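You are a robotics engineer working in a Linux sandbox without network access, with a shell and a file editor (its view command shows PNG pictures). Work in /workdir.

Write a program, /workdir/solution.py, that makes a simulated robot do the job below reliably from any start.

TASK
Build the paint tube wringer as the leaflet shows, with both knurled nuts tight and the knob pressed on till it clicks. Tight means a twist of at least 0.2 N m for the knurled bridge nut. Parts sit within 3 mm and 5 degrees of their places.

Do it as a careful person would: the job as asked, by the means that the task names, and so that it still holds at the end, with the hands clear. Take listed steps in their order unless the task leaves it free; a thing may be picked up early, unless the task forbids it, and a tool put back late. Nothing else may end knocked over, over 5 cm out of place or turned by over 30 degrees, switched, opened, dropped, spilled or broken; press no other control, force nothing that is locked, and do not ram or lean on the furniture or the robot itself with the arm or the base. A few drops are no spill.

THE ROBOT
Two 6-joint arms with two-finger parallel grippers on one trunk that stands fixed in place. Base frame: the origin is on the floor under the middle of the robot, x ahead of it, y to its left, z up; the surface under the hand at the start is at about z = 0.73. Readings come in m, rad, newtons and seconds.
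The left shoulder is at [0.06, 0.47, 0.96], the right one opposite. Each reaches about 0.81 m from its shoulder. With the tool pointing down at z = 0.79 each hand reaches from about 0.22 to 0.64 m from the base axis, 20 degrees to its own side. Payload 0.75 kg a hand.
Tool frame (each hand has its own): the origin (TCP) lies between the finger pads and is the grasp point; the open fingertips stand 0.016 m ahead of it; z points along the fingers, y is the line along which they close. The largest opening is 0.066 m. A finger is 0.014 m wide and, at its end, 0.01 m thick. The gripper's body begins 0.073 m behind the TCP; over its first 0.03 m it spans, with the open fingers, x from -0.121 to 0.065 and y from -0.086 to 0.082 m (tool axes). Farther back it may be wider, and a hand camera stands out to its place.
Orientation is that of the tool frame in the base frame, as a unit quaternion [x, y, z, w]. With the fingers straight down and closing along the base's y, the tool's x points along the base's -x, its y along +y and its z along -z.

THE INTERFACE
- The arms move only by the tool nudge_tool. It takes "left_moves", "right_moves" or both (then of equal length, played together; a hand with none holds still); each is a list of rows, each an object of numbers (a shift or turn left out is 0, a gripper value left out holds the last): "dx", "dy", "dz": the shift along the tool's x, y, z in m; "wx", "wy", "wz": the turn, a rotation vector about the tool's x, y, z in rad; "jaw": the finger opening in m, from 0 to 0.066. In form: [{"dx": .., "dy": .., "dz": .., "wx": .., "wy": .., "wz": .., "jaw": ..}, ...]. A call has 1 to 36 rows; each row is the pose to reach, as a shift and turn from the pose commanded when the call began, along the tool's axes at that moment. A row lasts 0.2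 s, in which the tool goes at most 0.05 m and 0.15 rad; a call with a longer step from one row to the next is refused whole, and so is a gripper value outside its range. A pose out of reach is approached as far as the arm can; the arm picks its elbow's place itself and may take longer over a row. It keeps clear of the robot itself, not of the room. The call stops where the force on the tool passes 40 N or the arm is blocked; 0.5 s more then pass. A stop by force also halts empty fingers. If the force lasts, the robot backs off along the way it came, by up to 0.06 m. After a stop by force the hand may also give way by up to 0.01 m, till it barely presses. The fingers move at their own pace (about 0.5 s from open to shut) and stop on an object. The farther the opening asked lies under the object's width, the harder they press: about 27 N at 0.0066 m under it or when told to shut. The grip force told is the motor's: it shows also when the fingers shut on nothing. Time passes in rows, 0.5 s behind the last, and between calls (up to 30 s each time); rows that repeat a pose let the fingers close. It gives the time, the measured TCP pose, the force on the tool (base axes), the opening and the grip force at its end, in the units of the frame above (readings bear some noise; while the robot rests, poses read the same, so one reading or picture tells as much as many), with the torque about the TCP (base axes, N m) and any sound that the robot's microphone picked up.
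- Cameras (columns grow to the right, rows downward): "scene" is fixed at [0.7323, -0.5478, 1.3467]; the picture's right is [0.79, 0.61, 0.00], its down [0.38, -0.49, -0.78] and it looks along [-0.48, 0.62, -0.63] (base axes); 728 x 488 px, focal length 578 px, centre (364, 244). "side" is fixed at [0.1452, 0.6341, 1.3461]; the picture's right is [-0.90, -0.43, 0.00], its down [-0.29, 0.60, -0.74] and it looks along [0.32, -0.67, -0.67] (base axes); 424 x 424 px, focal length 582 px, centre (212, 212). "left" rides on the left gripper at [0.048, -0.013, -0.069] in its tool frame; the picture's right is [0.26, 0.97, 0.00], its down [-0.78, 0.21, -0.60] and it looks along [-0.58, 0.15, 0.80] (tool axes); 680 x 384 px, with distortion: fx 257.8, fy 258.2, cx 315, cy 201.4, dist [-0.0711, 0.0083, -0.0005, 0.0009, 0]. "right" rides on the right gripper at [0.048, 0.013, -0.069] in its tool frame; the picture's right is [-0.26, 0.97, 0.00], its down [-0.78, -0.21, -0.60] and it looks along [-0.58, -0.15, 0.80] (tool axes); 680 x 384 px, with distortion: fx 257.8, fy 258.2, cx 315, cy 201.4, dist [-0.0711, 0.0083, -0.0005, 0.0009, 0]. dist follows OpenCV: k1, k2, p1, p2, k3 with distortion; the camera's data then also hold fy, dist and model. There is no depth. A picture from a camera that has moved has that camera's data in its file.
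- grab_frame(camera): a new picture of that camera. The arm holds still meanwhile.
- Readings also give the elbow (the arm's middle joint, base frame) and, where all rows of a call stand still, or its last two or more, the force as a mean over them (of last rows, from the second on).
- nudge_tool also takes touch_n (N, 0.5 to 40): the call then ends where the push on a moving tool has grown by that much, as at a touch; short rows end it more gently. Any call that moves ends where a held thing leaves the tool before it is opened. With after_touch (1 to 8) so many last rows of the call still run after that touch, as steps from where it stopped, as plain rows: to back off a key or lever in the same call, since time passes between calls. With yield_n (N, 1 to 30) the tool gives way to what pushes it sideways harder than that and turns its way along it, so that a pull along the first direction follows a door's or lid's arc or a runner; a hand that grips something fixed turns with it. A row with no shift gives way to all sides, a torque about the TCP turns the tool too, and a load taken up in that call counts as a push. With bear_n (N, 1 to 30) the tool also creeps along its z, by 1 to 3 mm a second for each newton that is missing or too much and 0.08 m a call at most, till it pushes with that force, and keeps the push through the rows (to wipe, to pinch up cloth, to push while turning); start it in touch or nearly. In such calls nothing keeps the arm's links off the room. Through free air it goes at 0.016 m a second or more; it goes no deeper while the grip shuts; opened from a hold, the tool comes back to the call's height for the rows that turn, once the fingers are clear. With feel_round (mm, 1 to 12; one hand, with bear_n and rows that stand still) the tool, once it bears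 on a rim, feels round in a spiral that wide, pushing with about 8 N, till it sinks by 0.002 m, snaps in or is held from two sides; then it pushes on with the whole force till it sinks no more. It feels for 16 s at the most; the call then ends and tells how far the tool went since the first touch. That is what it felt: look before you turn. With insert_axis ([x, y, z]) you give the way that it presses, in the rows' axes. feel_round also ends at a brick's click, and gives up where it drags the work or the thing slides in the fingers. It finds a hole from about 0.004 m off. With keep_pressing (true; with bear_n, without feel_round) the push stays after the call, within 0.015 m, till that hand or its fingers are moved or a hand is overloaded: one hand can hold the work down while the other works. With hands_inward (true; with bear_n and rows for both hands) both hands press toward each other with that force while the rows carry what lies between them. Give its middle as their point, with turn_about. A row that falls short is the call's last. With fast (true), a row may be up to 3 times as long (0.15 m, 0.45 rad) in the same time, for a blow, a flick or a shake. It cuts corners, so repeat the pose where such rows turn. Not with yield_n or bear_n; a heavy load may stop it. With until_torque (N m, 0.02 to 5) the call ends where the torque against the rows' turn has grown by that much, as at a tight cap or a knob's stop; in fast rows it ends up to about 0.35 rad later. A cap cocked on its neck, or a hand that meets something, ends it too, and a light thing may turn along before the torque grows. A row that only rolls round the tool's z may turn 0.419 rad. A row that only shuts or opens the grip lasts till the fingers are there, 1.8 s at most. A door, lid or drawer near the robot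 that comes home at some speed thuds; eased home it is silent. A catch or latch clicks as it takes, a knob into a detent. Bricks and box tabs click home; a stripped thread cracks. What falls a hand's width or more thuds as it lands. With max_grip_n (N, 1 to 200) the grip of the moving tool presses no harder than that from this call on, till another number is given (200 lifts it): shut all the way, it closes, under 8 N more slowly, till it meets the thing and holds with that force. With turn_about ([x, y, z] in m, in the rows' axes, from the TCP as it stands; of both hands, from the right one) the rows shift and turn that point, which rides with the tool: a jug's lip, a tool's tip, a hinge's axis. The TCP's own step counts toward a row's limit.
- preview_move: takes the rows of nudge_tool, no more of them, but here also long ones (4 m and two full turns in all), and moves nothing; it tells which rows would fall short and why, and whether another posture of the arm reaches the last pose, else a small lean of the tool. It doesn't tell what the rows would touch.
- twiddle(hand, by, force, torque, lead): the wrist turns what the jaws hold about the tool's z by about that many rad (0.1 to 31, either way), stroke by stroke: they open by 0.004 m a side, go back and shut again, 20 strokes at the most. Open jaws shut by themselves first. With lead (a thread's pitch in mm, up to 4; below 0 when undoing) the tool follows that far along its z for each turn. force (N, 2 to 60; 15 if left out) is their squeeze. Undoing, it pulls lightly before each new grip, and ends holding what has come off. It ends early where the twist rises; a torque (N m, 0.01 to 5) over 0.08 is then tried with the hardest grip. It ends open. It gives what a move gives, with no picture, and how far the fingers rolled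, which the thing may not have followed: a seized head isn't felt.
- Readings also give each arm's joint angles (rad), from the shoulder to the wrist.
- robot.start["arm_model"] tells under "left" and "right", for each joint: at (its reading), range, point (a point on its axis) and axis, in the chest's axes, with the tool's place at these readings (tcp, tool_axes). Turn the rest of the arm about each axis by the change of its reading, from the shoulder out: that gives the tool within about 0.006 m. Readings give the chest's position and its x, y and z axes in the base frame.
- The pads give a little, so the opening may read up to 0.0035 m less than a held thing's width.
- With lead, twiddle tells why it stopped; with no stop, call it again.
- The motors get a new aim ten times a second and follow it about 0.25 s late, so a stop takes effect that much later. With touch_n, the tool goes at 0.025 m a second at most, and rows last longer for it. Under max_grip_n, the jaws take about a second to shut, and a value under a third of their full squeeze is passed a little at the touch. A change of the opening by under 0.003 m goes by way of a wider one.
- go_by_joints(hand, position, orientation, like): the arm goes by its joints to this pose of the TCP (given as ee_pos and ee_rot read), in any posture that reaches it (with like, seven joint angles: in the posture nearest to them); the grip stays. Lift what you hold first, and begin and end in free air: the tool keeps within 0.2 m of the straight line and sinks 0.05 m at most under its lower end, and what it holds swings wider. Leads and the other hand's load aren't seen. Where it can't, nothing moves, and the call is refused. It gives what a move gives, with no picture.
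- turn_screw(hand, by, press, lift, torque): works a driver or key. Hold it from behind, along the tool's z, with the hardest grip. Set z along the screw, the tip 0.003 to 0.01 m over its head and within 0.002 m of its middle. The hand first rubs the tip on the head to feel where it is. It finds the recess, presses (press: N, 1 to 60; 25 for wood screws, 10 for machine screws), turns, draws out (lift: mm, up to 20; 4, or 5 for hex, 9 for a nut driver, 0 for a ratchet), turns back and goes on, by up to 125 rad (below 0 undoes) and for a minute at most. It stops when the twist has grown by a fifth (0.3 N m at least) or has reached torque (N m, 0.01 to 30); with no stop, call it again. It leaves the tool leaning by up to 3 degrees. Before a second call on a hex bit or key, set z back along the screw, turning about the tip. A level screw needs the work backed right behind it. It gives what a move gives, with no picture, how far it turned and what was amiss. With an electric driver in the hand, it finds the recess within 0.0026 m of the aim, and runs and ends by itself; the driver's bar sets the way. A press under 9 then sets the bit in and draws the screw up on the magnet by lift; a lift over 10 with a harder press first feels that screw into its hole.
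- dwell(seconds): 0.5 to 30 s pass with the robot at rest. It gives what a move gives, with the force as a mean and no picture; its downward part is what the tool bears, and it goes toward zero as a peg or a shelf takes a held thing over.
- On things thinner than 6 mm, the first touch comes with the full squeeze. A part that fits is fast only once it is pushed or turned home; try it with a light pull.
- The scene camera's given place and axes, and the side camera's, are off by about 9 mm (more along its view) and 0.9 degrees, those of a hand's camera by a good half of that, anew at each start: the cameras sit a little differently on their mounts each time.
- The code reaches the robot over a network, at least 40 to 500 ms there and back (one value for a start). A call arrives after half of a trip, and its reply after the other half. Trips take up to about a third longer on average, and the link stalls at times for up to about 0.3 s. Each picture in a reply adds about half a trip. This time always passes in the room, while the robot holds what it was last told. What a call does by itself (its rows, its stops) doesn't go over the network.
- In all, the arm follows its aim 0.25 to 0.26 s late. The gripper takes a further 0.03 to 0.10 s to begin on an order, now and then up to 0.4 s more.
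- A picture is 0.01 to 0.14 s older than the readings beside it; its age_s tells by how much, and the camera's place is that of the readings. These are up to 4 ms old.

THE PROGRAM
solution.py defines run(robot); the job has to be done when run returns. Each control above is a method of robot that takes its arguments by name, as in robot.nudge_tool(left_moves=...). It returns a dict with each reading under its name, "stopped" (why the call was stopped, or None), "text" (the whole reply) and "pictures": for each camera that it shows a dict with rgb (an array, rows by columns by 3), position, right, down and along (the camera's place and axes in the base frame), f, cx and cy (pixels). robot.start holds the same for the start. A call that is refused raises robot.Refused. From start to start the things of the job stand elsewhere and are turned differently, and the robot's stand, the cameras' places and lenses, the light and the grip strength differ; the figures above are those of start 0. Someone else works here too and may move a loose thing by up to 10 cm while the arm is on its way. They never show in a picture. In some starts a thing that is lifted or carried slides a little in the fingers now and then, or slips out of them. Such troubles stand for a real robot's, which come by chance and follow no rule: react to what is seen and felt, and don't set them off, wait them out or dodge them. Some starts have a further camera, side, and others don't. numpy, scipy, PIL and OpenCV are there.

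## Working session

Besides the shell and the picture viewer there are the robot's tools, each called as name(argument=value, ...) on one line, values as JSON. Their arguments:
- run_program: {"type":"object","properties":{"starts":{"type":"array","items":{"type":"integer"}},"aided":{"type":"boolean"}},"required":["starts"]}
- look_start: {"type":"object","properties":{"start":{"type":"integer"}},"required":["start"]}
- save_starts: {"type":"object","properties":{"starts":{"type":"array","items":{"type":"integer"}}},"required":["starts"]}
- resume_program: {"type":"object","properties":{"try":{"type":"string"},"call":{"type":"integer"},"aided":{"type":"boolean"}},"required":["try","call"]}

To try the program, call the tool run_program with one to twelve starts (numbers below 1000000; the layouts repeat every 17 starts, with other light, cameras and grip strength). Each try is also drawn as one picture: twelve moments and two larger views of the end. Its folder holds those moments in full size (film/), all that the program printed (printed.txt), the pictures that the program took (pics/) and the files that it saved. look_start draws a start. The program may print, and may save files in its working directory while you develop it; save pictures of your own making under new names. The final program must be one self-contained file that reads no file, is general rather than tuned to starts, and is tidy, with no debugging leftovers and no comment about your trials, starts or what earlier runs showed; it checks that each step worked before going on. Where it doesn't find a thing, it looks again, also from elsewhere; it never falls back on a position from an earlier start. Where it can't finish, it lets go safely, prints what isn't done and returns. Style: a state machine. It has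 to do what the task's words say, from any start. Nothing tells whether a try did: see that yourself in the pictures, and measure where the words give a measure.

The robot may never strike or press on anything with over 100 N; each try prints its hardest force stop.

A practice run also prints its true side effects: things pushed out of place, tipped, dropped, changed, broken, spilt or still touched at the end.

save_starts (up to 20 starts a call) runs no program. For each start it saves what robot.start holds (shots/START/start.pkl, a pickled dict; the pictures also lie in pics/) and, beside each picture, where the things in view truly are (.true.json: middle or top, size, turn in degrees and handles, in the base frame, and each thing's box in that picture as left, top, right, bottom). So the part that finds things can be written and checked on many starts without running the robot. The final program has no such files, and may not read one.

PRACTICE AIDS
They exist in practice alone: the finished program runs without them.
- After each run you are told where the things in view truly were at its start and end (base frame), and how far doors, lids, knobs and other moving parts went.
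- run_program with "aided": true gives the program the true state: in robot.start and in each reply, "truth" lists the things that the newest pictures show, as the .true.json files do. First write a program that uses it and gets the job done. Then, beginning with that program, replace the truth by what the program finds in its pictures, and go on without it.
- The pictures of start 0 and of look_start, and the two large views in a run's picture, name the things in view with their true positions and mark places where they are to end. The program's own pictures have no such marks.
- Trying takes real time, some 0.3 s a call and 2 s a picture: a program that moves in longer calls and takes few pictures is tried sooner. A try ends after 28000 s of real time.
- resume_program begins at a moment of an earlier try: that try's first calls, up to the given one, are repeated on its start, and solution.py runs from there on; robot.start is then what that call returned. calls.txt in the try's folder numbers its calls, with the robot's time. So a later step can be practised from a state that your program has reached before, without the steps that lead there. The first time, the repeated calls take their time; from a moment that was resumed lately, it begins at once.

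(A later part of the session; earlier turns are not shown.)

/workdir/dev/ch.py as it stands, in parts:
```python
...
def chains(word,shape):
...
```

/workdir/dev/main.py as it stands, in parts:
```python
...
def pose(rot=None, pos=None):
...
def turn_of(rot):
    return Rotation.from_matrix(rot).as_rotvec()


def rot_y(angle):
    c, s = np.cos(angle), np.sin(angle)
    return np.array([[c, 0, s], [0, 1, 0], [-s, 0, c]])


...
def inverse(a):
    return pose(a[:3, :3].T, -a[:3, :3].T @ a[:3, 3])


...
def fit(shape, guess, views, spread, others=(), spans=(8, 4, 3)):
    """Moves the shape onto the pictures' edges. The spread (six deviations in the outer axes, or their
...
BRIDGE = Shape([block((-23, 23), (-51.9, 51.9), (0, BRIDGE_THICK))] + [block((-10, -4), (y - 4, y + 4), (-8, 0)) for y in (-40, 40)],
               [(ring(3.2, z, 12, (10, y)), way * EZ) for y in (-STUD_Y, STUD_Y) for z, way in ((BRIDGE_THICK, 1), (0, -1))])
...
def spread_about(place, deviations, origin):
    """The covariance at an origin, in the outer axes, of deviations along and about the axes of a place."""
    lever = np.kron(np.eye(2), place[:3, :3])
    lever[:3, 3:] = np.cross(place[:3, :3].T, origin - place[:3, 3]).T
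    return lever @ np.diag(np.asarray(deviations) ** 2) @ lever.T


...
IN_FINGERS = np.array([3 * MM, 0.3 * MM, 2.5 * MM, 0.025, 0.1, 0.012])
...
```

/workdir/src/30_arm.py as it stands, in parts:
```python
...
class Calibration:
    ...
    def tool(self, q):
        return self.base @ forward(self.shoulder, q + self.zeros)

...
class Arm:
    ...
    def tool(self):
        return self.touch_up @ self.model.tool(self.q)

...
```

```bash
cd /workdir/dev && cat > t9.py <<'E'
from ch import *
for run,V,off,wig in chains('bridge','BRIDGE'):
    h0=inverse(V[0][0].tool)@V[0][1]; o=''
    for v,g,p in V:
        g=v.tool@h0; sp=spread_about(v.tool,IN_FINGERS,g[:3,3])+spread_about(g,[0,0,0,0,.06,0],g[:3,3])
        R=[fit(BRIDGE,g@pose(None,[0,0,.0045])@pose(rot_y(a))@pose(None,[0,0,-.0045]),[v],sp,(),(12,6,3)) for a in (0,-.14,.14)]
        k=int(np.argmax([s for _,s in R])); o+=f' | log {np.degrees(turn_of((inverse(g)@p)[:3,:3])[1]):.0f} new {np.degrees(turn_of((inverse(g)@R[0][0])[:3,:3])[1]):.0f}:{R[0][1]:.2f} best {np.degrees(turn_of((inverse(g)@R[k][0])[:3,:3])[1]):.0f}:{R[k][1]:.2f}'
    print(run[2],run[9:],'w',wig,f'{V[0][0].opening*1e3:.1f}',o)
E
python3 t9.py
```

```text
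1 53 w 0 45.8  | log 2 new 10:0.61 best 10:0.61 | log 7 new 10:0.56 best 10:0.72 | log 10 new 10:0.69 best 10:0.69
1 60 w 0 46.1  | log -0 new 8:0.76 best 9:0.76 | log 0 new 9:0.81 best 8:0.81 | log 1 new 9:0.71 best 9:0.72
1 61 w 2 46.0  | log 3 new 10:0.57 best 10:0.57 | log 7 new 9:0.73 best 10:0.73 | log 9 new 9:0.64 best 9:0.64
1 62 w 7 45.9  | log 7 new 8:0.80 best 8:0.80 | log 8 new 8:0.78 best 8:0.78 | log 5 new 3:0.68 best 3:0.68
1 63 w 0 45.9  | log 4 new 9:0.68 best 9:0.69 | log 7 new 9:0.75 best 9:0.75 | log 9 new 9:0.66 best 9:0.67
1 64 w 1 45.8  | log 0 new 10:0.50 best 10:0.51 | log 2 new 4:0.67 best 4:0.67 | log 3 new 3:0.70 best 3:0.70
1 65 w 4 45.6  | log 1 new 7:0.64 best 8:0.65 | log 3 new 8:0.62 best 8:0.63 | log 5 new 8:0.58 best 8:0.59
2 68 w 0 45.6  | log 7 new 9:0.76 best 10:0.76 | log 9 new 10:0.75 best 10:0.75 | log 10 new 10:0.73 best 10:0.73
2 69 w 4 45.9  | log 1 new 10:0.73 best 10:0.73 | log 1 new 10:0.63 best 10:0.63 | log 1 new 5:0.60 best 5:0.60
2 71 w 4 45.9  | log -0 new 13:0.51 best 14:0.51 | log -1 new 14:0.56 best 14:0.56 | log -2 new 7:0.67 best 7:0.67
2 72 w 2 45.7  | log 1 new 9:0.69 best 10:0.69 | log 1 new 9:0.74 best 10:0.75 | log 2 new 5:0.80 best 6:0.80
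2 74 w 2 44.9  | log -1 new -0:0.75 best -1:0.75 | log -1 new -1:0.68 best -1:0.68 | log -1 new -0:0.69 best -0:0.69
2 76 w 1 45.9  | log -0 new 9:0.51 best 9:0.51 | log 1 new 9:0.65 best 9:0.65 | log 2 new 9:0.62 best 9:0.62
2 78 w 0 45.6  | log 7 new 10:0.62 best 10:0.62 | log 9 new 10:0.77 best 10:0.77 | log 9 new 9:0.61 best 10:0.61
2 83 w 0 45.1  | log -0 new 0:0.75 best 0:0.75 | log -0 new 0:0.70 best -0:0.70 | log 0 new 1:0.66 best 1:0.66
2 84 w 0 46.2  | log 0 new 8:0.62 best 9:0.62 | log 2 new 4:0.74 best 4:0.74 | log 3 new 3:0.62 best 3:0.62
9 39 w 0 45.4  | log -1 new -1:0.70 best -0:0.70 | log -1 new -0:0.71 best -0:0.71 | log -1 new -1:0.61 best -1:0.61
9 41 w 0 45.3  | log 1 new 0:0.68 best 0:0.68 | log 0 new 0:0.75 best -0:0.75 | log 0 new 0:0.71 best 1:0.71
```

```bash
cd /workdir && wc -l src/* && cat build.sh && cat src/10_geometry* src/20_camera* src/25_shapes*
```

```text
  111 src/10_geometry.py
  281 src/20_camera.py
  147 src/25_shapes.py
   46 src/27_parts.py
  291 src/30_arm.py
  116 src/35_kinds.py
  109 src/40_search.py
  205 src/50_planning.py
  314 src/60_bench.py
  348 src/70_job.py
 1968 total
#!/bin/bash
# dev/main.py = src with LOG lines; dev/final.py = the same without them
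cd /workdir; cat src/[0-9]*.py > dev/main.py; grep -v '^\s*LOG(' dev/main.py > dev/final.py
cat >> dev/main.py <<'X'

def LOG(*a): pass
X
python3 -m py_compile dev/main.py dev/final.py
"""Builds the paint tube wringer: rollers, bridge, two nuts, knob.

All places are kept in the work mat's frame: the origin is the middle of the mat's top face, x points away
from the robot, y to its left, z up. The mat's printed grid tells where a hand camera truly is; from that
each arm is calibrated, and the parts are measured by fitting their shapes to the edges in the pictures.
"""
from contextlib import suppress
from functools import cached_property
from itertools import chain

import cv2
import numpy as np
from scipy.optimize import least_squares
from scipy.spatial import ConvexHull
from scipy.spatial.transform import Rotation

# ---------------------------------------------------------------------------------------------- geometry

EX, EY, EZ = np.eye(3)
MM = 0.001
DOWN = np.diag([-1.0, 1.0, -1.0])


class Trouble(Exception):
    """A step did not work."""


def pose(rot=None, pos=None):
    out = np.eye(4)
    if rot is not None:
        out[:3, :3] = rot
    if pos is not None:
        out[:3, 3] = pos
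    return out


def turn(vector):
    return cv2.Rodrigues(np.asarray(vector, float))[0]


def turn_of(rot):
    return Rotation.from_matrix(rot).as_rotvec()


def rot_y(angle):
    c, s = np.cos(angle), np.sin(angle)
    return np.array([[c, 0, s], [0, 1, 0], [-s, 0, c]])


def rot_z(angle):
    c, s = np.cos(angle), np.sin(angle)
    return np.array([[c, -s, 0], [s, c, 0], [0, 0, 1]])


def inverse(a):
    return pose(a[:3, :3].T, -a[:3, :3].T @ a[:3, 3])


def carry(a, points):
    return np.asarray(points, float) @ a[:3, :3].T + a[:3, 3]


def shifted(a, shift):
    return pose(a[:3, :3], a[:3, 3] + shift)


def stepped(a, step):
    """The pose shifted by step[:3] and turned about its own origin by step[3:], both in the outer axes."""
    return pose(turn(step[3:]) @ a[:3, :3], a[:3, 3] + step[:3])


def gap(a, b):
    """The step that takes pose b to pose a."""
    return np.r_[a[:3, 3] - b[:3, 3], turn_of(a[:3, :3] @ b[:3, :3].T)]


def norm(v, axis=-1):
    return np.linalg.norm(v, axis=axis)


def unit(v):
    v = np.asarray(v, float)
    return v / (norm(v)[..., None] + 1e-12)


def sideways(vectors, axis):
    return vectors - (vectors @ axis)[..., None] * axis


def angle_between(a, b):
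    return np.arccos(np.clip(unit(a) @ unit(b), -1, 1))


def swing(a, b):
    """The least rotation that takes direction a to direction b."""
    return turn(unit(np.cross(a, b)) * angle_between(a, b))


def nearest_rotation(matrix):
    u, _, vt = np.linalg.svd(matrix)
    return u @ vt


def yaw_of(a):
    return np.arctan2(a[1, 0], a[0, 0])


def wrap(angle):
    return (angle + np.pi) % (2 * np.pi) - np.pi


# ---------------------------------------------------------------------------------------------- pictures

MAT_HALF = np.array([0.17, 0.26])
MAT_HEIGHT = 0.738
TABLE = -0.008
PITCH = 0.02
GRID_X = np.arange(-0.15, 0.151, PITCH)
GRID_Y = np.arange(-0.24, 0.241, PITCH)
GRID = np.array([[[x, y, 0], [0, PITCH, 0]] for x in GRID_X for y in GRID_Y[:-1]]
                + [[[x, y, 0], [PITCH, 0, 0]] for x in GRID_X[:-1] for y in GRID_Y])


def sample(image, pixels):
    """The image's values at these pixel places; zero outside it."""
    flat = pixels.reshape(-1, 2).astype(np.float32)
    count = len(flat)
    flat = np.concatenate([flat, np.zeros((256 - count % 256, 2), np.float32)]).reshape(-1, 256, 2)
    out = cv2.remap(image, flat, None, cv2.INTER_LINEAR, borderMode=cv2.BORDER_CONSTANT)
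    return out.reshape((-1,) + image.shape[2:])[:count].reshape(pixels.shape[:-1] + image.shape[2:])


def shrink(mask, size):
    return cv2.erode(mask.astype(np.uint8), np.ones((size, size), np.uint8)) > 0


def grow(mask, size):
    return cv2.dilate(mask.astype(np.uint8), np.ones((size, size), np.uint8)) > 0


class View:
    """One picture, its lens and the place of its camera."""

    def __init__(self, picture):
        self.rgb = np.asarray(picture["rgb"])
        self.focal = np.array([picture["f"], picture.get("fy", picture["f"])], float)
        self.centre = np.array([picture["cx"], picture["cy"]], float)
        self.dist = np.array(picture.get("dist", [0] * 5), float)
        axes = np.c_[picture["right"], picture["down"], picture["along"]]
        self.read = pose(nearest_rotation(axes), picture["position"])
        self.place = self.read
        self.height, self.width = self.rgb.shape[:2]
        self.located = False
        self.tool = None
        self.fingers = np.zeros((self.height, self.width), bool)
        self.mat_colour = None

    @cached_property
    def soft(self):
        return cv2.GaussianBlur(self.rgb.astype(np.float32), (0, 0), 0.7)

    def green(self):
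        r, g, b = np.moveaxis(self.soft, 2, 0)
        total = r + g + b + 12
        return (g - r > 0.035 * total) & (g - b > 0.005 * total)

    def pale(self):
        """Pixels much brighter than the mat and of little colour, as the table's are."""
        rgb, green = self.soft, self.green()
        level = np.median(rgb[green].sum(1)) if green.any() else 200
        return (rgb.sum(2) > 1.5 * level) & (rgb[..., 0] < 1.45 * rgb[..., 2]) & ~green

    def tinted(self, tint, points):
        """Which of the points look like this material. The mat's colour is the white balance."""
        colours = sample(self.soft, self.project(points))
        r, g, b = np.moveaxis(np.log((colours + 4) / (self.mat_colour + 4)), -1, 0)
        light, warm, yellow = (r + g + b) / 3, r - g, g - b
        plain = (warm > 0.12) & (warm < 0.45) & (yellow < 0.15)
        return {"red": (warm > 0.65) & (yellow < 0.25),
                "gold": (warm > 0.12) & (yellow > 0.15) & (yellow > warm - 0.2),
                "black": plain & (light < 0.42) & (yellow < warm - 0.27),
                "cream": plain & (light > 0.45) & (yellow > warm - 0.305) | (colours[..., :2].min(-1) > 243),
                "grey": plain & (light > 0.1)}[tint]

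    def _distort(self, x, y):
        k1, k2, p1, p2, k3 = self.dist
        r2 = np.minimum(x * x + y * y, 6)
        gain = 1 + r2 * (k1 + r2 * (k2 + r2 * k3))
        return gain, 2 * p1 * x * y + p2 * (r2 + 2 * x * x), p1 * (r2 + 2 * y * y) + 2 * p2 * x * y

    def project(self, points, place=None):
        place = self.place if place is None else place
        local = (np.asarray(points, float) - place[:3, 3]) @ place[:3, :3]
        depth = np.maximum(local[..., 2], 1e-4)
        x, y = local[..., 0] / depth, local[..., 1] / depth
        gain, dx, dy = self._distort(x, y)
        return np.stack([x * gain + dx, y * gain + dy], -1) * self.focal + self.centre

    def rays(self, pixels):
        """Directions in the camera's axes."""
        seen = (np.asarray(pixels, float) - self.centre) / self.focal
        x, y = seen[..., 0], seen[..., 1]
        for _ in range(8):
            gain, dx, dy = self._distort(x, y)
            x, y = (seen[..., 0] - dx) / gain, (seen[..., 1] - dy) / gain
        return np.stack([x, y, np.ones_like(x)], -1)

    def on_plane(self, pixels, height):
        way = self.rays(pixels) @ self.place[:3, :3].T
        return self.place[:3, 3] + way * ((height - self.place[2, 3]) / np.minimum(way[..., 2], -1e-3))[..., None]

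    def shows(self, points, margin=2):
        """Which of the points lie in the picture, clear of the hand's own fingers."""
        points = np.asarray(points, float)
        ahead = unit(points - self.place[:3, 3]) @ self.place[:3, 2] > 0.4
        u, v = np.moveaxis(self.project(points), -1, 0)
        inside = ahead & (u >= margin) & (v >= margin) & (u < self.width - 1 - margin) & (v < self.height - 1 - margin)
        return inside & ~self.fingers[np.where(inside, v, 0).round().astype(int), np.where(inside, u, 0).round().astype(int)]


class GridFit:
    """Finds where a camera truly is from the mat's printed grid."""

    def __init__(self, view):
        self.view = view
        self.mat = view.green()
        self.inner = shrink(self.mat, 3).astype(np.float32)
        self.light = np.log(view.rgb.astype(np.float32).sum(2) + 20)

    def run(self, guess, blind):
        """Sets the view's place; blind means that the guess may be degrees and centimetres off."""
        view = self.view
        view.place = guess
        if blind:
            view.located = self._lock() and self._refine((4, 2)) and self._choose_cell(guess) and self._refine((2, 2))
        else:
            view.located = self._refine((4, 2, 2))
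            miss = gap(view.place, guess)
            view.located = view.located and norm(miss[:3]) < 7 * MM and norm(miss[3:]) < 0.03
        if not view.located:
            view.place = guess
        return view.located

    def _lines(self, span):
        """Model points on the grid, where each was seen, and the direction across its line."""
        view = self.view
        points = GRID[:, 0, None] + GRID[:, 1, None] * np.linspace(0.12, 0.88, 13)[None, :, None]
        points = points[view.shows(points[:, 6])]
        pixels = view.project(points)
        along = pixels[:, -1] - pixels[:, 0]
        across = unit(along[:, ::-1] * [-1, 1])
        beside = points[:, 6] + unit(points[:, -1] - points[:, 0])[:, [1, 0, 2]] * PITCH
        spacing = np.abs(((view.project(beside) - pixels[:, 6]) * across).sum(1))
        use = (sample(self.inner, pixels[:, 6]) > 0.9) & (norm(along) > 5) & (spacing > 7)
        points, pixels, across, spacing = points[use, 6], pixels[use], across[use], spacing[use]
        if len(points) == 0:
            return points, pixels[:, 6], across
        steps = np.arange(-span - 3, span + 3.01, 0.5)
        probe = pixels[:, :, None] + steps[None, None, :, None] * across[:, None, None]
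        light, on_mat = sample(self.light, probe), sample(self.inner, probe) > 0.99
        light = cv2.GaussianBlur(light.reshape(-1, len(steps)), (7, 1), 1.2).reshape(light.shape)
        rise, fall = light[..., 5:-5] - light[..., :-10], light[..., 5:-5] - light[..., 10:]
        valid = on_mat[..., 5:-5] & on_mat[..., :-10] & on_mat[..., 10:]
        steps, count = steps[5:-5], valid.sum(1)
        ridge = (np.clip(np.minimum(rise, fall) / 2 + (rise + fall) / 4, -0.15, 0.15) * valid).sum(1)
        ridge = ridge / np.maximum(count, 1) * (count >= 7) * (np.abs(steps) < spacing[:, None] / 2)
        rows, top = np.arange(len(ridge)), ridge[:, 1:-1].argmax(1) + 1
        a, b, c = ridge[rows, top - 1], ridge[rows, top], ridge[rows, top + 1]
        offset = steps[top] + 0.25 * (a - c) / np.minimum(a - 2 * b + c, -1e-9)
        good = (b > 0.008) & (b >= a) & (b >= c) & (a > 0) & (c > 0)
        return points[good], (pixels[:, 6] + offset[:, None] * across)[good], across[good]

    def _refine(self, spans):
        view, start = self.view, self.view.place
        trust = 1 / np.r_[[0.01] * 3, [0.05] * 3] ** 2
        for span in spans:
            points, seen, across = self._lines(span)
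            if len(points) < 30:
                return False
            scale = span / 3 if span > 2 else 0.35

            def errors(place):
                return ((view.project(points, place) - seen) * across).sum(1)

            for _ in range(3):
                error = errors(view.place)
                slope = np.stack([(errors(stepped(view.place, e * 1e-5)) - error) / 1e-5 for e in np.eye(6)], 1)
                weight = 1 / (scale ** 2 + error ** 2)
                normal = slope.T @ (slope * weight[:, None]) + np.diag(trust)
                pull = slope.T @ (weight * error) + gap(view.place, start) * trust
                view.place = stepped(view.place, -np.linalg.solve(normal, pull))
        view.information = normal
        close = np.abs(errors(view.place)) < 0.5
        return close.sum() >= 30 and close.mean() > 0.8

    def _ridges(self):
        """Rays through bright line pixels on the mat, and the normals of the planes that hold those lines."""
        view = self.view
        ridge = cv2.GaussianBlur(self.light, (0, 0), 0.9) - cv2.GaussianBlur(self.light, (0, 0), 2.2)
        ridge = np.clip(ridge * shrink(self.mat, 7), -0.03, 0.03)
        du, dv = cv2.Sobel(ridge, -1, 1, 0), cv2.Sobel(ridge, -1, 0, 1)
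        uu, uv, vv = (cv2.GaussianBlur(k, (0, 0), 3) for k in (du * du, du * dv, dv * dv))
        v, u = np.nonzero((np.hypot(uu - vv, 2 * uv) > 0.55 * (uu + vv)) & (ridge > 0.004))
        every = max(1, len(u) // 4000)
        u, v = u[::every], v[::every]
        slant = np.arctan2(2 * uv[v, u], uu[v, u] - vv[v, u]) / 2
        rays = view.rays(np.c_[u, v])
        return unit(rays), unit(np.cross(rays, view.rays(np.c_[u - np.sin(slant), v + np.cos(slant)])))

    def _lock(self):
        """The camera's axes from the lines' directions, its height from their spacing, its place within a cell."""
        view = self.view
        rays, normals = self._ridges()
        if len(rays) < 100:
            return False
        rot = view.place[:3, :3]
        for scale in (0.1, 0.1, 0.05, 0.05, 0.03, 0.03, 0.02, 0.02):
            turned = normals @ rot.T
            family = (np.abs(turned[:, 1]) < np.abs(turned[:, 0])).astype(int)
            error, slope = (turned * np.eye(3)[family]).sum(1), np.cross(turned, np.eye(3)[family])
            weight = 1 / (1 + (error / scale) ** 2) ** 2
            normal = slope.T @ (slope * weight[:, None]) + 1e-3 * np.eye(3)
            rot = turn(-np.linalg.solve(normal, slope.T @ (weight * error))) @ rot
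        use = np.abs(error) < 0.15
        rays, family = rays[use] @ rot.T, family[use]
        if min((family == 0).sum(), (family == 1).sum()) < 20:
            return False
        x_axis, y_axis = (self._vanishing(rays[family == k], k) for k in (0, 1))
        fix = nearest_rotation(np.array([x_axis, y_axis, np.cross(x_axis, y_axis)]))
        rays = rays @ fix.T
        steep = rays[:, 2] < -0.55
        rays, family = rays[steep], family[steep]
        if min((family == 0).sum(), (family == 1).sum()) < 20:
            return False
        heights = view.place[2, 3] + np.arange(-0.03, 0.03, 0.0005)
        spread = np.where(family == 1, rays[:, 0], rays[:, 1]) / -rays[:, 2]
        waves = np.exp(2j * np.pi * np.outer(heights, spread) / PITCH)
        waves = np.c_[waves[:, family == 1].mean(1), waves[:, family == 0].mean(1)]
        best = np.abs(waves).sum(1).argmax()
        xy = np.array([GRID_X[0], GRID_Y[0]]) - np.angle(waves[best]) * PITCH / (2 * np.pi)
        xy += PITCH * np.round((view.place[:2, 3] - xy) / PITCH)
        view.place = pose(fix @ rot, [*xy, heights[best]])
        return True

    @staticmethod
    def _vanishing(rays, k):
        """The direction near axis k about which the rays bunch most sharply into lines."""
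        rays, best = rays[::max(1, len(rays) // 700)], np.zeros(2)
        for side, rise, width in ((0.005, 0.008, 0.003), (0.001, 0.0016, 0.002)):
            tries = best + np.array([[i * side, j * rise] for i in range(-5, 6) for j in range(-10, 11)])
            angles = np.arctan2(rays[:, 1 - k] - tries[:, :1] * rays[:, k], tries[:, 1:] * rays[:, k] - rays[:, 2])
            size = int(np.pi / width) + 1
            bins = np.clip((angles + np.pi / 2) / width, 0, size - 1).astype(int) + size * np.arange(len(tries))[:, None]
            counts = np.bincount(bins.ravel(), minlength=size * len(tries)).reshape(len(tries), size)
            best = tries[((counts[:, 1:] + counts[:, :-1]) ** 2).sum(1).argmax()]
        axis = np.zeros(3)
        axis[k], axis[1 - k], axis[2] = 1, best[0], best[1]
        return unit(axis)

    def _choose_cell(self, guess):
        """The grid repeats; the mat's outline tells by how many whole cells the place is off."""
        view = self.view
        cells = np.stack(np.meshgrid(np.arange(-0.24, 0.241, PITCH), np.arange(-0.33, 0.331, PITCH), [0.0]), -1)
        cells = cells.reshape(-1, 3)
        points = cells[:, None] + np.array([[i, j, 0] for i in (-5, 0, 5) for j in (-5, 0, 5)]) * MM
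        votes = sample(self.inner - 0.4 * view.pale().astype(np.float32), view.project(points))
        votes = (votes * view.shows(points)).mean(1)
        shifts = PITCH * np.array([[i, j, 0] for i in range(-3, 4) for j in range(-3, 4)])
        scores = np.array([votes[(np.abs(cells + s)[:, :2] < MAT_HALF).all(1)].sum()
                           - (norm(view.place[:3, 3] + s - guess[:3, 3]) / 0.025) ** 2 / 2 for s in shifts])
        view.place = shifted(view.place, shifts[scores.argmax()])
        return np.diff(np.sort(scores))[-1] > 1.5


def find_mat(views):
    """The mat's pose in the robot's base frame, to a centimetre or two."""
    step = 0.005
    xs, ys = np.arange(0.0, 0.9, step), np.arange(-0.7, 0.7, step)
    best = (-np.inf, None)
    marks = [view.green().astype(np.float32) - 0.5 * view.pale().astype(np.float32) for view in views]
    for yaw in np.radians(np.arange(-30, 31, 2)):
        points = np.stack(np.meshgrid(xs, ys, [MAT_HEIGHT], indexing="ij"), -1)[:, :, 0] @ rot_z(yaw).T
        votes = sum(sample(mark, view.project(points)) * view.shows(points) for mark, view in zip(marks, views))
        size = tuple(int(n) | 1 for n in np.round(2 * MAT_HALF[::-1] / step))
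        score = cv2.blur(votes.astype(np.float32), size, borderType=cv2.BORDER_CONSTANT)
        if score.max() > best[0]:
            best = (score.max(), pose(rot_z(yaw), points[score >= 0.998 * score.max()].mean(0)))
    if best[0] < 0.15:
        raise Trouble("the work mat is not in view")
    return best[1]


# ---------------------------------------------------------------------------------------------- shapes

def block(xs, ys, zs):
    return np.array([[x, y, z] for x in xs for y in ys for z in zs], float)


def ring(radius, height, sides=24, at=(0, 0)):
    angles = np.arange(sides) * 2 * np.pi / sides
    return np.c_[at[0] + radius * np.cos(angles), at[1] + radius * np.sin(angles), np.full(sides, height)]


def rod(*rings, sides=24, at=(0, 0)):
    """A round body along z from (radius, height) pairs."""
    return np.concatenate([ring(radius, height, sides, at) for radius, height in rings])


def prism(outline, ys):
    return np.array([[x, y, z] for x, z in outline for y in ys], float)


PAD = block((-7, 7), (0, 10), (0, 16)) * MM
FINGER = [(16, -1.5, 8.5, 0, 2.5), (0, -8, 12.5, 1, 9.5), (-20, -16, 19.5, 2.2, 18.5), (-42, -27, 29, 3.5, 26),
          (-52, -27, 29, 4, 28), (-73, -22, 23, 5, 28)]


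def finger(opening, side):
    """A finger's cross-sections in the tool's frame, from its tip back."""
    return np.array([[[x, side * (y + opening / MM / 2), z] for x, y in ((a, c), (b, c), (b, d), (a, d))]
                     for z, a, b, c, d in FINGER]) * MM


def finger_mask(view, mount, opening):
    mask = np.zeros((view.height, view.width), np.uint8)
    for side in (-1, 1):
        sections = finger(opening, side)
        for near, far in zip(sections, sections[1:]):
            points = np.linspace(near, far, 8).reshape(-1, 3)
            points = points[unit(points - mount[:3, 3]) @ mount[:3, 2] > 0.2]
            if len(points) > 2:
                cv2.fillConvexPoly(mask, cv2.convexHull(view.project(points, mount).round().astype(np.int32)), 1)
    return grow(mask, 5)


class Shape:
    """A rigid thing as a union of convex bodies (corner points in mm), with points along its edges."""

    def __init__(self, bodies, holes=(), step=2.0):
        self.bodies = [np.asarray(body, float) * MM for body in bodies]
        self.planes, rows = [], []
        for body in self.bodies:
            hull = ConvexHull(body)
            self.planes.append(np.unique(hull.equations.round(6), axis=0))
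            for i, j in ((i, j) for i, beside in enumerate(hull.neighbors) for j in beside if i < j):
                one, other = hull.equations[[i, j], :3]
                if one @ other < 0.9995:
                    a, b = body[np.intersect1d(hull.simplices[i], hull.simplices[j])]
                    count = max(1, round(norm(b - a) / MM / step))
                    rows += [[a + (b - a) * (k + 0.5) / count, unit(b - a), one, other] for k in range(count)]
        sharp = [one @ other < 0.8 for _, _, one, other in rows]
        for points, facing in holes:
            tangents = unit(np.roll(points, -1, 0) - np.roll(points, 1, 0))
            rows += [[point * MM, tangent, facing, facing] for point, tangent in zip(points, tangents)]
            sharp += [True] * len(points)
        self.points, self.tangents, self.one, self.other = np.moveaxis(np.array(rows), 1, 0)
        self.sharp = np.array(sharp)
        self.corners = np.concatenate(self.bodies)
        self.middle = (self.corners.min(0) + self.corners.max(0)) / 2
        self.radius = norm(self.corners - self.middle).max()

    def hides(self, place, eye, points):
        """Which of the points lie behind this thing, as seen from the eye."""
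        eye, points = carry(inverse(place), eye), carry(inverse(place), points)
        hidden = np.zeros(len(points), bool)
        near = np.nonzero(norm(np.cross(unit(points - eye), self.middle - eye)) < self.radius)[0]
        for planes in self.planes if len(near) else ():
            start, rate = planes[:, :3] @ eye + planes[:, 3] + 0.15 * MM, (points[near] - eye) @ planes[:, :3].T
            cut = -start / np.where(np.abs(rate) < 1e-12, 1e-12, rate)
            hidden[near] |= np.where(rate < 0, cut, 0).max(1).clip(0) < np.where(rate >= 0, cut, 1).min(1).clip(max=1)
        return hidden

    def edges(self, place, view, others=()):
        """The edge points that the view shows, their directions, and which of them belong to the outline."""
        eye = view.place[:3, 3]
        sight = carry(inverse(place), eye) - self.points
        one, other = (sight * self.one).sum(1) > 0, (sight * self.other).sum(1) > 0
        index = np.nonzero((one != other) | (one & self.sharp))[0]
        index = index[view.shows(carry(place, self.points[index]), 6)]
        for shape, where in [(self, place), *others]:
            index = index[~shape.hides(where, eye, carry(place, self.points[index]))]
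        return carry(place, self.points[index]), self.tangents[index] @ place[:3, :3].T, (one != other)[index]


COLOUR_MIX = np.array([[1, 1, 1], [2.5, -2.5, 0], [1, 1, -2]]).T / 3
CLEAR_EDGE = 0.06


def edge_peaks(view, points, tangents, span):
    """For each model point: its pixel, the direction across its edge, and the colour steps along that line."""
    pixels = view.project(points)
    along = unit(view.project(points + 0.1 * MM * tangents) - pixels)
    across = along[:, ::-1] * [-1, 1]
    steps = np.arange(-span - 1, span + 1.01, 0.5)
    probe = pixels[:, None, None] + steps[:, None, None] * across[:, None, None] + np.c_[[-1.2, 0, 1.2]] * along[:, None, None]
    colours = sample(view.soft, probe).mean(2)
    change = norm((colours[:, 2:] - colours[:, :-2]) @ COLOUR_MIX) / (colours.mean((1, 2))[:, None] + 25)
    a, b, c = change[:, :-2], change[:, 1:-1], change[:, 2:]
    offsets = steps[2:-2] + 0.25 * np.clip((a - c) / np.minimum(a - 2 * b + c, -1e-9), -1, 1)
    strength = np.where((b > a) & (b >= c), b ** 2 / (b ** 2 + CLEAR_EDGE ** 2), 0)
    return pixels, across, offsets, strength * (0.5 + 0.5 * b / (change.max(1, keepdims=True) + 1e-9))


def fit(shape, guess, views, spread, others=(), spans=(8, 4, 3)):
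    """Moves the shape onto the pictures' edges. The spread (six deviations in the outer axes, or their
    covariance) tells how far from the guess it may be. Gives the pose and a score from 0 to 1."""
    spread = np.asarray(spread, float)
    trust = np.linalg.inv(np.diag(spread ** 2) if spread.ndim == 1 else spread)
    place, score = guess, 0.0
    for span in spans:
        slopes, offsets, strengths = [], [], []
        for view in views:
            points, tangents, _ = shape.edges(place, view, others)
            if len(points):
                pixels, across, offset, strength = edge_peaks(view, points, tangents, span)
                slope = np.stack([((view.project(points + 1e-5 * e) - pixels) * across).sum(1) for e in np.eye(3)], 1) / 1e-5
                slopes.append(np.c_[slope, np.cross(points - place[:3, 3], slope)])
                offsets.append(offset)
                strengths.append(strength)
        if sum(map(len, slopes)) < 12:
            return place, 0.0
        slope, offset, strength = map(np.concatenate, (slopes, offsets, strengths))
        step, away = np.zeros(6), gap(place, guess)
        for width in np.geomspace(span / 2.5, max(0.6, span / 7), 7):
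            miss = offset - (slope @ step)[:, None]
            belief = strength * np.exp(-(miss / width) ** 2 / 2)
            belief /= belief.sum(1, keepdims=True) + 0.15
            weight = 0.5 / max(1, width) ** 2
            step += np.linalg.solve(weight * slope.T @ (slope * belief.sum(1)[:, None]) + trust,
                                    weight * slope.T @ (belief * miss).sum(1) - trust @ (away + step))
        place = stepped(place, step)
        score = (strength * np.exp(-(offset - (slope @ step)[:, None]) ** 2 / 2)).max(1).mean()
    return place, score


def best_of(fits):
    return max(fits, key=lambda found: found[1])
```

```bash
cd /workdir && cat src/27_parts* src/30_arm*
```

```text
# ---------------------------------------------------------------------------------------------- the kit

SLOT_X, STUD_X, STUD_Y, STUD_TOP, CHEEK_TOP = 20.0, 37.0, 40.0, 93.3, 74.0
BRIDGE_THICK = 9.0
SHAFT_END = 67.6
ALONG_SHAFT = turn([np.pi / 2, 0, 0])


def frame_shape():
    bodies = [block((-55, 59.6), (-57.8, 57.8), (5, 15)), block((-49.3, -20.6), (-25.3, 25.3), (15, 19.5)),
              prism([(-9.7, 15), (52, 15), (46, CHEEK_TOP), (2, CHEEK_TOP)], (46, 49.7))]
    for side in (-1, 1):
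        faces = (34.2 * side, 46 * side)
        bodies += [prism([(-9.7, 15), (15.7, 15), (15.7, 69), (13.8, CHEEK_TOP), (2, CHEEK_TOP)], faces),
                   prism([(52, 15), (24.3, 15), (24.3, 69), (26.2, CHEEK_TOP), (46, CHEEK_TOP)], faces),
                   block((14, 26), faces, (15, 33.7)),
                   rod((2.7, CHEEK_TOP), (2.7, STUD_TOP - 1), (1.8, STUD_TOP), sides=12, at=(STUD_X, STUD_Y * side))]
    return Shape(bodies, step=3)


def roller_shape(long_end):
    return Shape([rod((10.8, -32.5), (10.8, 32.5)), rod((3, -44.3), (3.8, -43.3), (3.8, long_end - 1), (3, long_end), sides=12)])


FRAME = frame_shape()
STEEL, BRASS = roller_shape(SHAFT_END), roller_shape(44.3)
BRIDGE = Shape([block((-23, 23), (-51.9, 51.9), (0, BRIDGE_THICK))] + [block((-10, -4), (y - 4, y + 4), (-8, 0)) for y in (-40, 40)],
               [(ring(3.2, z, 12, (10, y)), way * EZ) for y in (-STUD_Y, STUD_Y) for z, way in ((BRIDGE_THICK, 1), (0, -1))])
NUT = Shape([rod((13.5, 4), (13.5, 13.2), (12.9, 14), sides=32), rod((6.5, 0), (6.5, 4), sides=16)],
            [(ring(3.1, 14, 12), EZ), (ring(3.2, 0, 12), -EZ)])
KNOB = Shape([rod((18.8, 8), (18.8, 19.8), (16, 23), sides=36), rod((9.5, 0), (9.5, 8), sides=20)], [(ring(4, 0, 10), -EZ)])


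FIXTURES = Shape([block((x - 15, x + 15), (y - 5, y + 5), (0, 19)) for x in (-60, 40) for y in (134, 216)]
                 + [block((46, 88), (y - 5, y + 5), (0, 9)) for y in (-145, -195)] + [rod((4, 0), (4, 12), sides=8, at=(-105, -165))], step=20)
ROBOT_FRONT = 0.195
ROBOT_SLAB = Shape([block((-300, 179), (-700, 700), (770, 836))], step=500)


def spread_about(place, deviations, origin):
    """The covariance at an origin, in the outer axes, of deviations along and about the axes of a place."""
    lever = np.kron(np.eye(2), place[:3, :3])
    lever[:3, 3:] = np.cross(place[:3, :3].T, origin - place[:3, 3]).T
    return lever @ np.diag(np.asarray(deviations) ** 2) @ lever.T


# ---------------------------------------------------------------------------------------------- arms

UPPER_ARM, ELBOW_OFFSET, FOREARM, HAND = 0.3059, 0.1959, 0.300, 0.1998
REACH, EASY_REACH = 0.592, 0.58
OPEN = 0.066
MOST_TRIM = np.array([0, 0, 0, 0.04, 0.025, 0.05])
ROW_KEYS = ("dx", "dy", "dz", "wx", "wy", "wz")


def forward(shoulder, q):
    """Tool pose for the angles of waist, shoulder, elbow, forearm roll, wrist bend and wrist roll."""
    waist = rot_z(q[0])
    forearm = waist @ rot_y(q[1] + q[2])
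    tool = forearm @ rot_z(q[3]) @ rot_y(q[4]) @ rot_z(q[5])
    upper = waist @ rot_y(q[1] + ELBOW_OFFSET)[:, 2]
    return pose(tool, shoulder + upper * UPPER_ARM + forearm[:, 2] * FOREARM + tool[:, 2] * HAND)


def backward(shoulder, tool):
    """The joint angles for a tool pose, with the elbow up."""
    wrist = tool[:3, 3] - tool[:3, 2] * HAND - shoulder
    span = np.clip(norm(wrist), 0.05, UPPER_ARM + FOREARM - 1e-6)
    waist, slope = np.arctan2(wrist[1], wrist[0]), np.arctan2(np.hypot(wrist[0], wrist[1]), wrist[2])
    upper = slope - np.arccos((UPPER_ARM ** 2 + span ** 2 - FOREARM ** 2) / (2 * UPPER_ARM * span)) - ELBOW_OFFSET
    fore = slope + np.arccos((FOREARM ** 2 + span ** 2 - UPPER_ARM ** 2) / (2 * FOREARM * span))
    rest = (rot_z(waist) @ rot_y(fore)).T @ tool[:3, :3]
    return np.array([waist, upper, fore - upper, np.arctan2(rest[1, 2], rest[0, 2]),
                     np.arccos(np.clip(rest[2, 2], -1, 1)), np.arctan2(rest[2, 1], -rest[2, 0])])


class Calibration:
    """Turns an arm's read joint angles into its true pose: joint zeros, the arm's foot, the camera's mount."""

    SPREAD = np.r_[0.02, 0.01, 0.01, 0.05, 0.04, 0.06, 0.03, 0.03, 0.005, 0.005, 0.005, 0.03, [0.006] * 3, [0.007] * 3]

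    def __init__(self, shoulder, base, mount):
        self.shoulder, self.base_guess, self.mount_guess = shoulder, base, mount
        self.sightings = []
        self._set(np.zeros(18))

    def _set(self, values):
        self.values, self.zeros = values, values[:6]
        self.base = stepped(self.base_guess, values[6:12])
        self.mount = stepped(self.mount_guess, values[12:])

    def tool(self, q):
        return self.base @ forward(self.shoulder, q + self.zeros)

    def joints(self, tool):
        return backward(self.shoulder, inverse(self.base) @ tool) - self.zeros

    def add(self, q, view):
        lever = np.eye(6)
        lever[:3, 3:] = np.cross(np.eye(3), view.place[:3, 2] * 0.085).T
        spread = lever @ np.linalg.inv(view.information) @ lever.T + np.diag(np.r_[[0.25 * MM] * 3, [0.0008] * 3] ** 2)
        self.sightings.append((q, view.place, np.linalg.cholesky(np.linalg.inv(spread)).T @ lever))

        def errors(values):
            self._set(values)
            misses = [weight @ gap(place, self.tool(q) @ self.mount) for q, place, weight in self.sightings]
            return np.concatenate(misses + [values / self.SPREAD])

        self._set(least_squares(errors, self.values, x_scale=self.SPREAD, loss="soft_l1", f_scale=3, max_nfev=8).x)


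class Friction:
    """How far each joint trails its command: a sag, and a dead band against the way it moves."""

    def __init__(self):
        self.state = np.c_[[0, -18, -9, 0, 0, 0], [5.5, 14, 5.5, 2.5, 3, 3.5]] * 1e-3
        self.spread = np.array([np.diag([5e-3, 2.5e-3]) ** 2] * 6)

    def lag(self, ways):
        return self.state[:, 0] + ways * self.state[:, 1]

    def unsettle(self, amount):
        self.spread += np.diag([amount, amount / 3]) ** 2

    def learn(self, ways, lags, noise):
        for j in np.nonzero(np.abs(ways) > 0.9)[0]:
            row = np.array([1, ways[j]])
            gain = self.spread[j] @ row / (row @ self.spread[j] @ row + noise ** 2)
            self.state[j] += gain * np.clip(lags[j] - row @ self.state[j], -0.012, 0.012)
            self.spread[j] -= np.outer(gain, row @ self.spread[j])
        self.state[:, 1] = np.clip(self.state[:, 1], 0.001, 0.03)


class Arm:
    """One arm with its camera. Poses given to it and taken from it are true ones, in the mat's frame."""

    def __init__(self, robot, side, mat, sounds):
        start = robot.start
        self.robot, self.side = robot, side
        self.outward = 1 if side == "left" else -1
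        self.shoulder = np.array(start["chest position"]) + start["arm_model"][side]["point"][1]
        self.sounds = sounds
        self.note(start)
        self.command = self.read
        self.model = Calibration(self.shoulder, inverse(mat), inverse(self.read) @ View(start["pictures"][side]).read)
        self.friction = Friction()
        self.ways, self.trim = np.zeros((2, 6))
        self.aim = self.q
        self.touch_up = np.eye(4)
        self.mat_colours = []

    def note(self, reply):
        self.read = pose(Rotation.from_quat(reply[self.side + "_ee_rot"]).as_matrix(), reply[self.side + "_ee_pos"])
        self.q = backward(self.shoulder, self.read)
        self.opening = reply[self.side + "_gripper_width"]
        self.force = np.array(reply.get(self.side + "_mean force", reply[self.side + "_contact_force"]))
        self.torque = np.array(reply[self.side + "_ft_torque"])
        self.sounds += [line for line in reply.get("text", "").splitlines() if line.startswith("heard")]
        self.reply = reply
        return reply

    @property
    def tool(self):
        return self.touch_up @ self.model.tool(self.q)

    @property
    def root(self):
        return carry(self.model.base, self.shoulder)

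    def joints(self, tool):
        return self.model.joints(inverse(self.touch_up) @ tool)

    def stretch(self, tool):
        return norm(tool[:3, 3] - tool[:3, 2] * HAND - self.root)

    def reaches(self, tool, limit=REACH, least_bend=0.3):
        if not 0.25 < self.stretch(tool) < limit:
            return False
        q = self.joints(tool)
        return q[1] < 1.195 and abs(q[3]) < 2.0 and least_bend < q[4] < 2.1 and abs(q[5]) < 2.95

    def pulled_in(self, tool):
        """The pose, moved toward the shoulder as far as it is out of reach."""
        while self.stretch(tool) > REACH + 0.008:
            tool = shifted(tool, unit(self.root - tool[:3, 3] + tool[:3, 2] * HAND) * MM)
        return tool

    def way_through(self, goals):
        """The tool's poses on the way, and whether the wrist stays clear of its straight position."""
        route = np.array(self.route(self.q, goals, 0.012))
        smooth = route[:, 4].min() > min(0.25, self.q[4] - 0.02) and np.abs(route[:, 3]).max() < 2.3
        return [self.touch_up @ self.model.tool(q) for q in route], smooth

    def look(self, learn=False):
        """A picture from the hand camera, with the camera's true place."""
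        view = View(self.robot.grab_frame(camera=self.side)["pictures"][self.side])
        self.read = view.read @ inverse(self.model.mount_guess)
        self.q = backward(self.shoulder, self.read)
        view.fingers = finger_mask(view, self.model.mount, self.opening)
        guess = self.model.tool(self.q) @ self.model.mount
        fit = GridFit(view)
        if len(self.model.sightings) < 6 or not fit.run(guess, blind=False):
            fit.run(guess, blind=True)
            if len(self.model.sightings) >= 6 and norm(gap(view.place, guess)[:3]) > 8 * MM:
                view.place, view.located = guess, False
        if view.located and learn:
            self.model.add(self.q, view)
        elif view.located:
            self.touch_up = view.place @ inverse(guess)
        else:
            view.place = self.touch_up @ guess
        view.tool = view.place @ inverse(self.model.mount)
        if learn or not self.mat_colours:
            green = view.green()
            self.mat_colours.append(np.median(view.soft[green], 0) if green.any() else [70, 90, 80])
        view.mat_colour = np.median(self.mat_colours, 0)
        return view

    def _route(self, start, goal, speed):
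        """Joint angles along a straight line of the tool; the wrist roll goes the way its range allows."""
        a, b = forward(self.shoulder, start), forward(self.shoulder, goal)
        tip = turn_of(swing(a[:3, 2], b[:3, 2]))
        spin = abs(goal[5] - start[5]) + abs(goal[0] - start[0]) + abs(goal[3] - start[3]) + norm(tip)
        count = max(norm(b[:3, 3] - a[:3, 3]) / speed, spin / min(0.12, speed * 8))
        shares = np.arange(1, int(count) + 2) / (int(count) + 1)
        if count > 4:
            shares = np.r_[shares[0] / 3, shares[:-1], 1 - shares[0] / 3, 1 - shares[0] / 9, 1]
        route = []
        for share in shares:
            q = backward(self.shoulder, pose(turn(tip * share) @ a[:3, :3], a[:3, 3] + share * (b - a)[:3, 3]))
            q[5] = start[5] + share * (goal[5] - start[5])
            route.append(q)
        return route

    def route(self, start, goals, speed):
        route = [start]
        for goal in goals:
            route += self._route(route[-1], self.joints(goal), speed)
        return route

    def _send(self, commands):
        """Plays commanded poses, split where a step or a call would be too long."""
        poses, last = [], self.command
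        for command in commands:
            step = gap(command, last)
            parts = int(max(norm(step[:3]) / 0.048, norm(step[3:]) / 0.145)) + 1
            poses += [stepped(last, step * (k + 1) / parts) for k in range(parts)]
            last = command
        while poses:
            batch, poses = poses[:36], poses[36:]
            local = [inverse(self.command) @ p for p in batch]
            rows = [dict(zip(ROW_KEYS, np.r_[p[:3, 3], turn_of(p[:3, :3])].tolist())) for p in local]
            reply = self.note(self.robot.nudge_tool(**{self.side + "_moves": rows}))
            if reply["stopped"] or "short by" in reply["text"]:
                self.command, self.aim = self.read, self.q
                raise Trouble(f"{reply['stopped'] or 'a pose was out of reach'}")
            self.command = batch[-1]

    def follow(self, route, wait=1):
        """Plays joint angles, each joint led by its friction. The first row is where the arm is meant to be now."""
        commands, held = [], route[0].copy()
        for q in route[1:]:
            moving = np.abs(q - held) > 0.0006
            self.ways = np.where(moving, np.sign(q - held), self.ways)
            held = np.where(moving, q, held)
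            commands.append(forward(self.shoulder, q + self.trim + self.friction.lag(self.ways)))
        self.aim = route[-1]
        self.friction.unsettle(0.0008 + 0.006 * min(np.abs(route[-1] - route[0])[:5].max(), 0.6))
        self._send(commands + commands[-1:] * wait)

    def move(self, *goals, speed=0.03, free=True, wait=1):
        """Goes straight from goal to goal. Not free: the tool may touch something, so nothing is learnt from its lag."""
        route = self.route(self.q if free else self.aim, goals, speed)
        self.trim = self.trim * (not free)
        self.follow(route, wait)
        if free:
            lags = backward(self.shoulder, self.command) - self.q
            self.friction.learn(self.ways, lags, 0.0015 + 0.12 * min(speed, np.abs(route[-1] - route[0]).max() / 3))

    def swing_round(self, tools, first, last, wait=1):
        """Carries the tool through some of these closely spaced poses; joints that hardly take part rest in the middle of their play."""
        route = np.array([self.joints(tool) for tool in tools])
        still = np.ptp(route, axis=0) < 0.005
        route[:, still], self.ways[still] = route[:, still].mean(0), 0
        self.follow(route[first:last + 1], wait)

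    def bend(self, points, misses, axis):
        """Shifts points that ride with the tool across an axis by the wrist alone, whose joints stick least."""
        now = carry(self.model.tool(self.q), points)
        slopes = np.array([(carry(self.model.tool(self.q + 1e-4 * e), points) - now) / 1e-4 for e in np.eye(6)[3:]])
        slopes = sideways(slopes, axis).reshape(3, -1)
        step = np.r_[0, 0, 0, np.linalg.solve(slopes @ slopes.T + 1e-4 * np.eye(3), slopes @ misses.ravel())]
        trim = np.clip(self.trim + step, -MOST_TRIM, MOST_TRIM)
        command = forward(self.shoulder, backward(self.shoulder, self.command) + trim - self.trim)
        self.trim = trim
        self._send([command] * 2)

    def wiggle(self, radius):
        """Circles the fingers twice by the wrist, to free a part that rests on an edge."""
        middle, commands = backward(self.shoulder, self.command), []
        for angle, share in zip(np.arange(20) * np.pi / 4, np.interp(np.arange(20), (-1, 4, 14, 18), (0, 1, 1, 0))):
            roll, bend = share * radius / HAND * np.array([np.sin(angle) / np.sin(self.q[4]), np.cos(angle)])
            commands.append(forward(self.shoulder, middle + [0, 0, 0, roll, bend, -roll * np.cos(self.q[4])]))
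        self._send(commands)

    def settle(self, goal, points, axis, within, along=np.inf, tries=6):
        """Corrects the pose till points that ride with the tool are where the goal puts them, across and along an axis."""
        for left in range(tries, -1, -1):
            misses = carry(goal, points) - carry(self.tool, points)
            level, aside = abs(misses.mean(0) @ axis) < along, norm(sideways(misses, axis)).max()
            LOG("  settle", misses.mean(0) * 1e3, aside * 1e3)
            if level and aside < within:
                return True
            if left and level and (aside < 3 * MM or along == np.inf):
                self.bend(points, sideways(misses, axis), axis)
            elif left:
                self.move(goal, speed=0.008)
        return False

    def relax(self):
        """Takes away what push the arm has on the thing that it holds or touches."""
        self.ways, self.trim = np.zeros((2, 6))
        self.follow([self.q] * 2)

    def set_jaws(self, opening):
        self.note(self.robot.nudge_tool(**{self.side + "_moves": [{"jaw": float(opening)}] * 3}))

    def reset_command(self, goal=None):
        """Goes by the joints to a pose in free air, so that the commanded pose is known exactly again."""
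        self.aim = self.q if goal is None else self.joints(goal)
        self.command = forward(self.shoulder, self.aim + self.friction.lag(0))
        self.ways, self.trim = np.zeros((2, 6))
        self.note(self.robot.go_by_joints(hand=self.side, position=self.command[:3, 3].tolist(),
                                          orientation=Rotation.from_matrix(self.command[:3, :3]).as_quat().tolist(),
                                          like=self.reply[self.side + "_joint angles"]))
```

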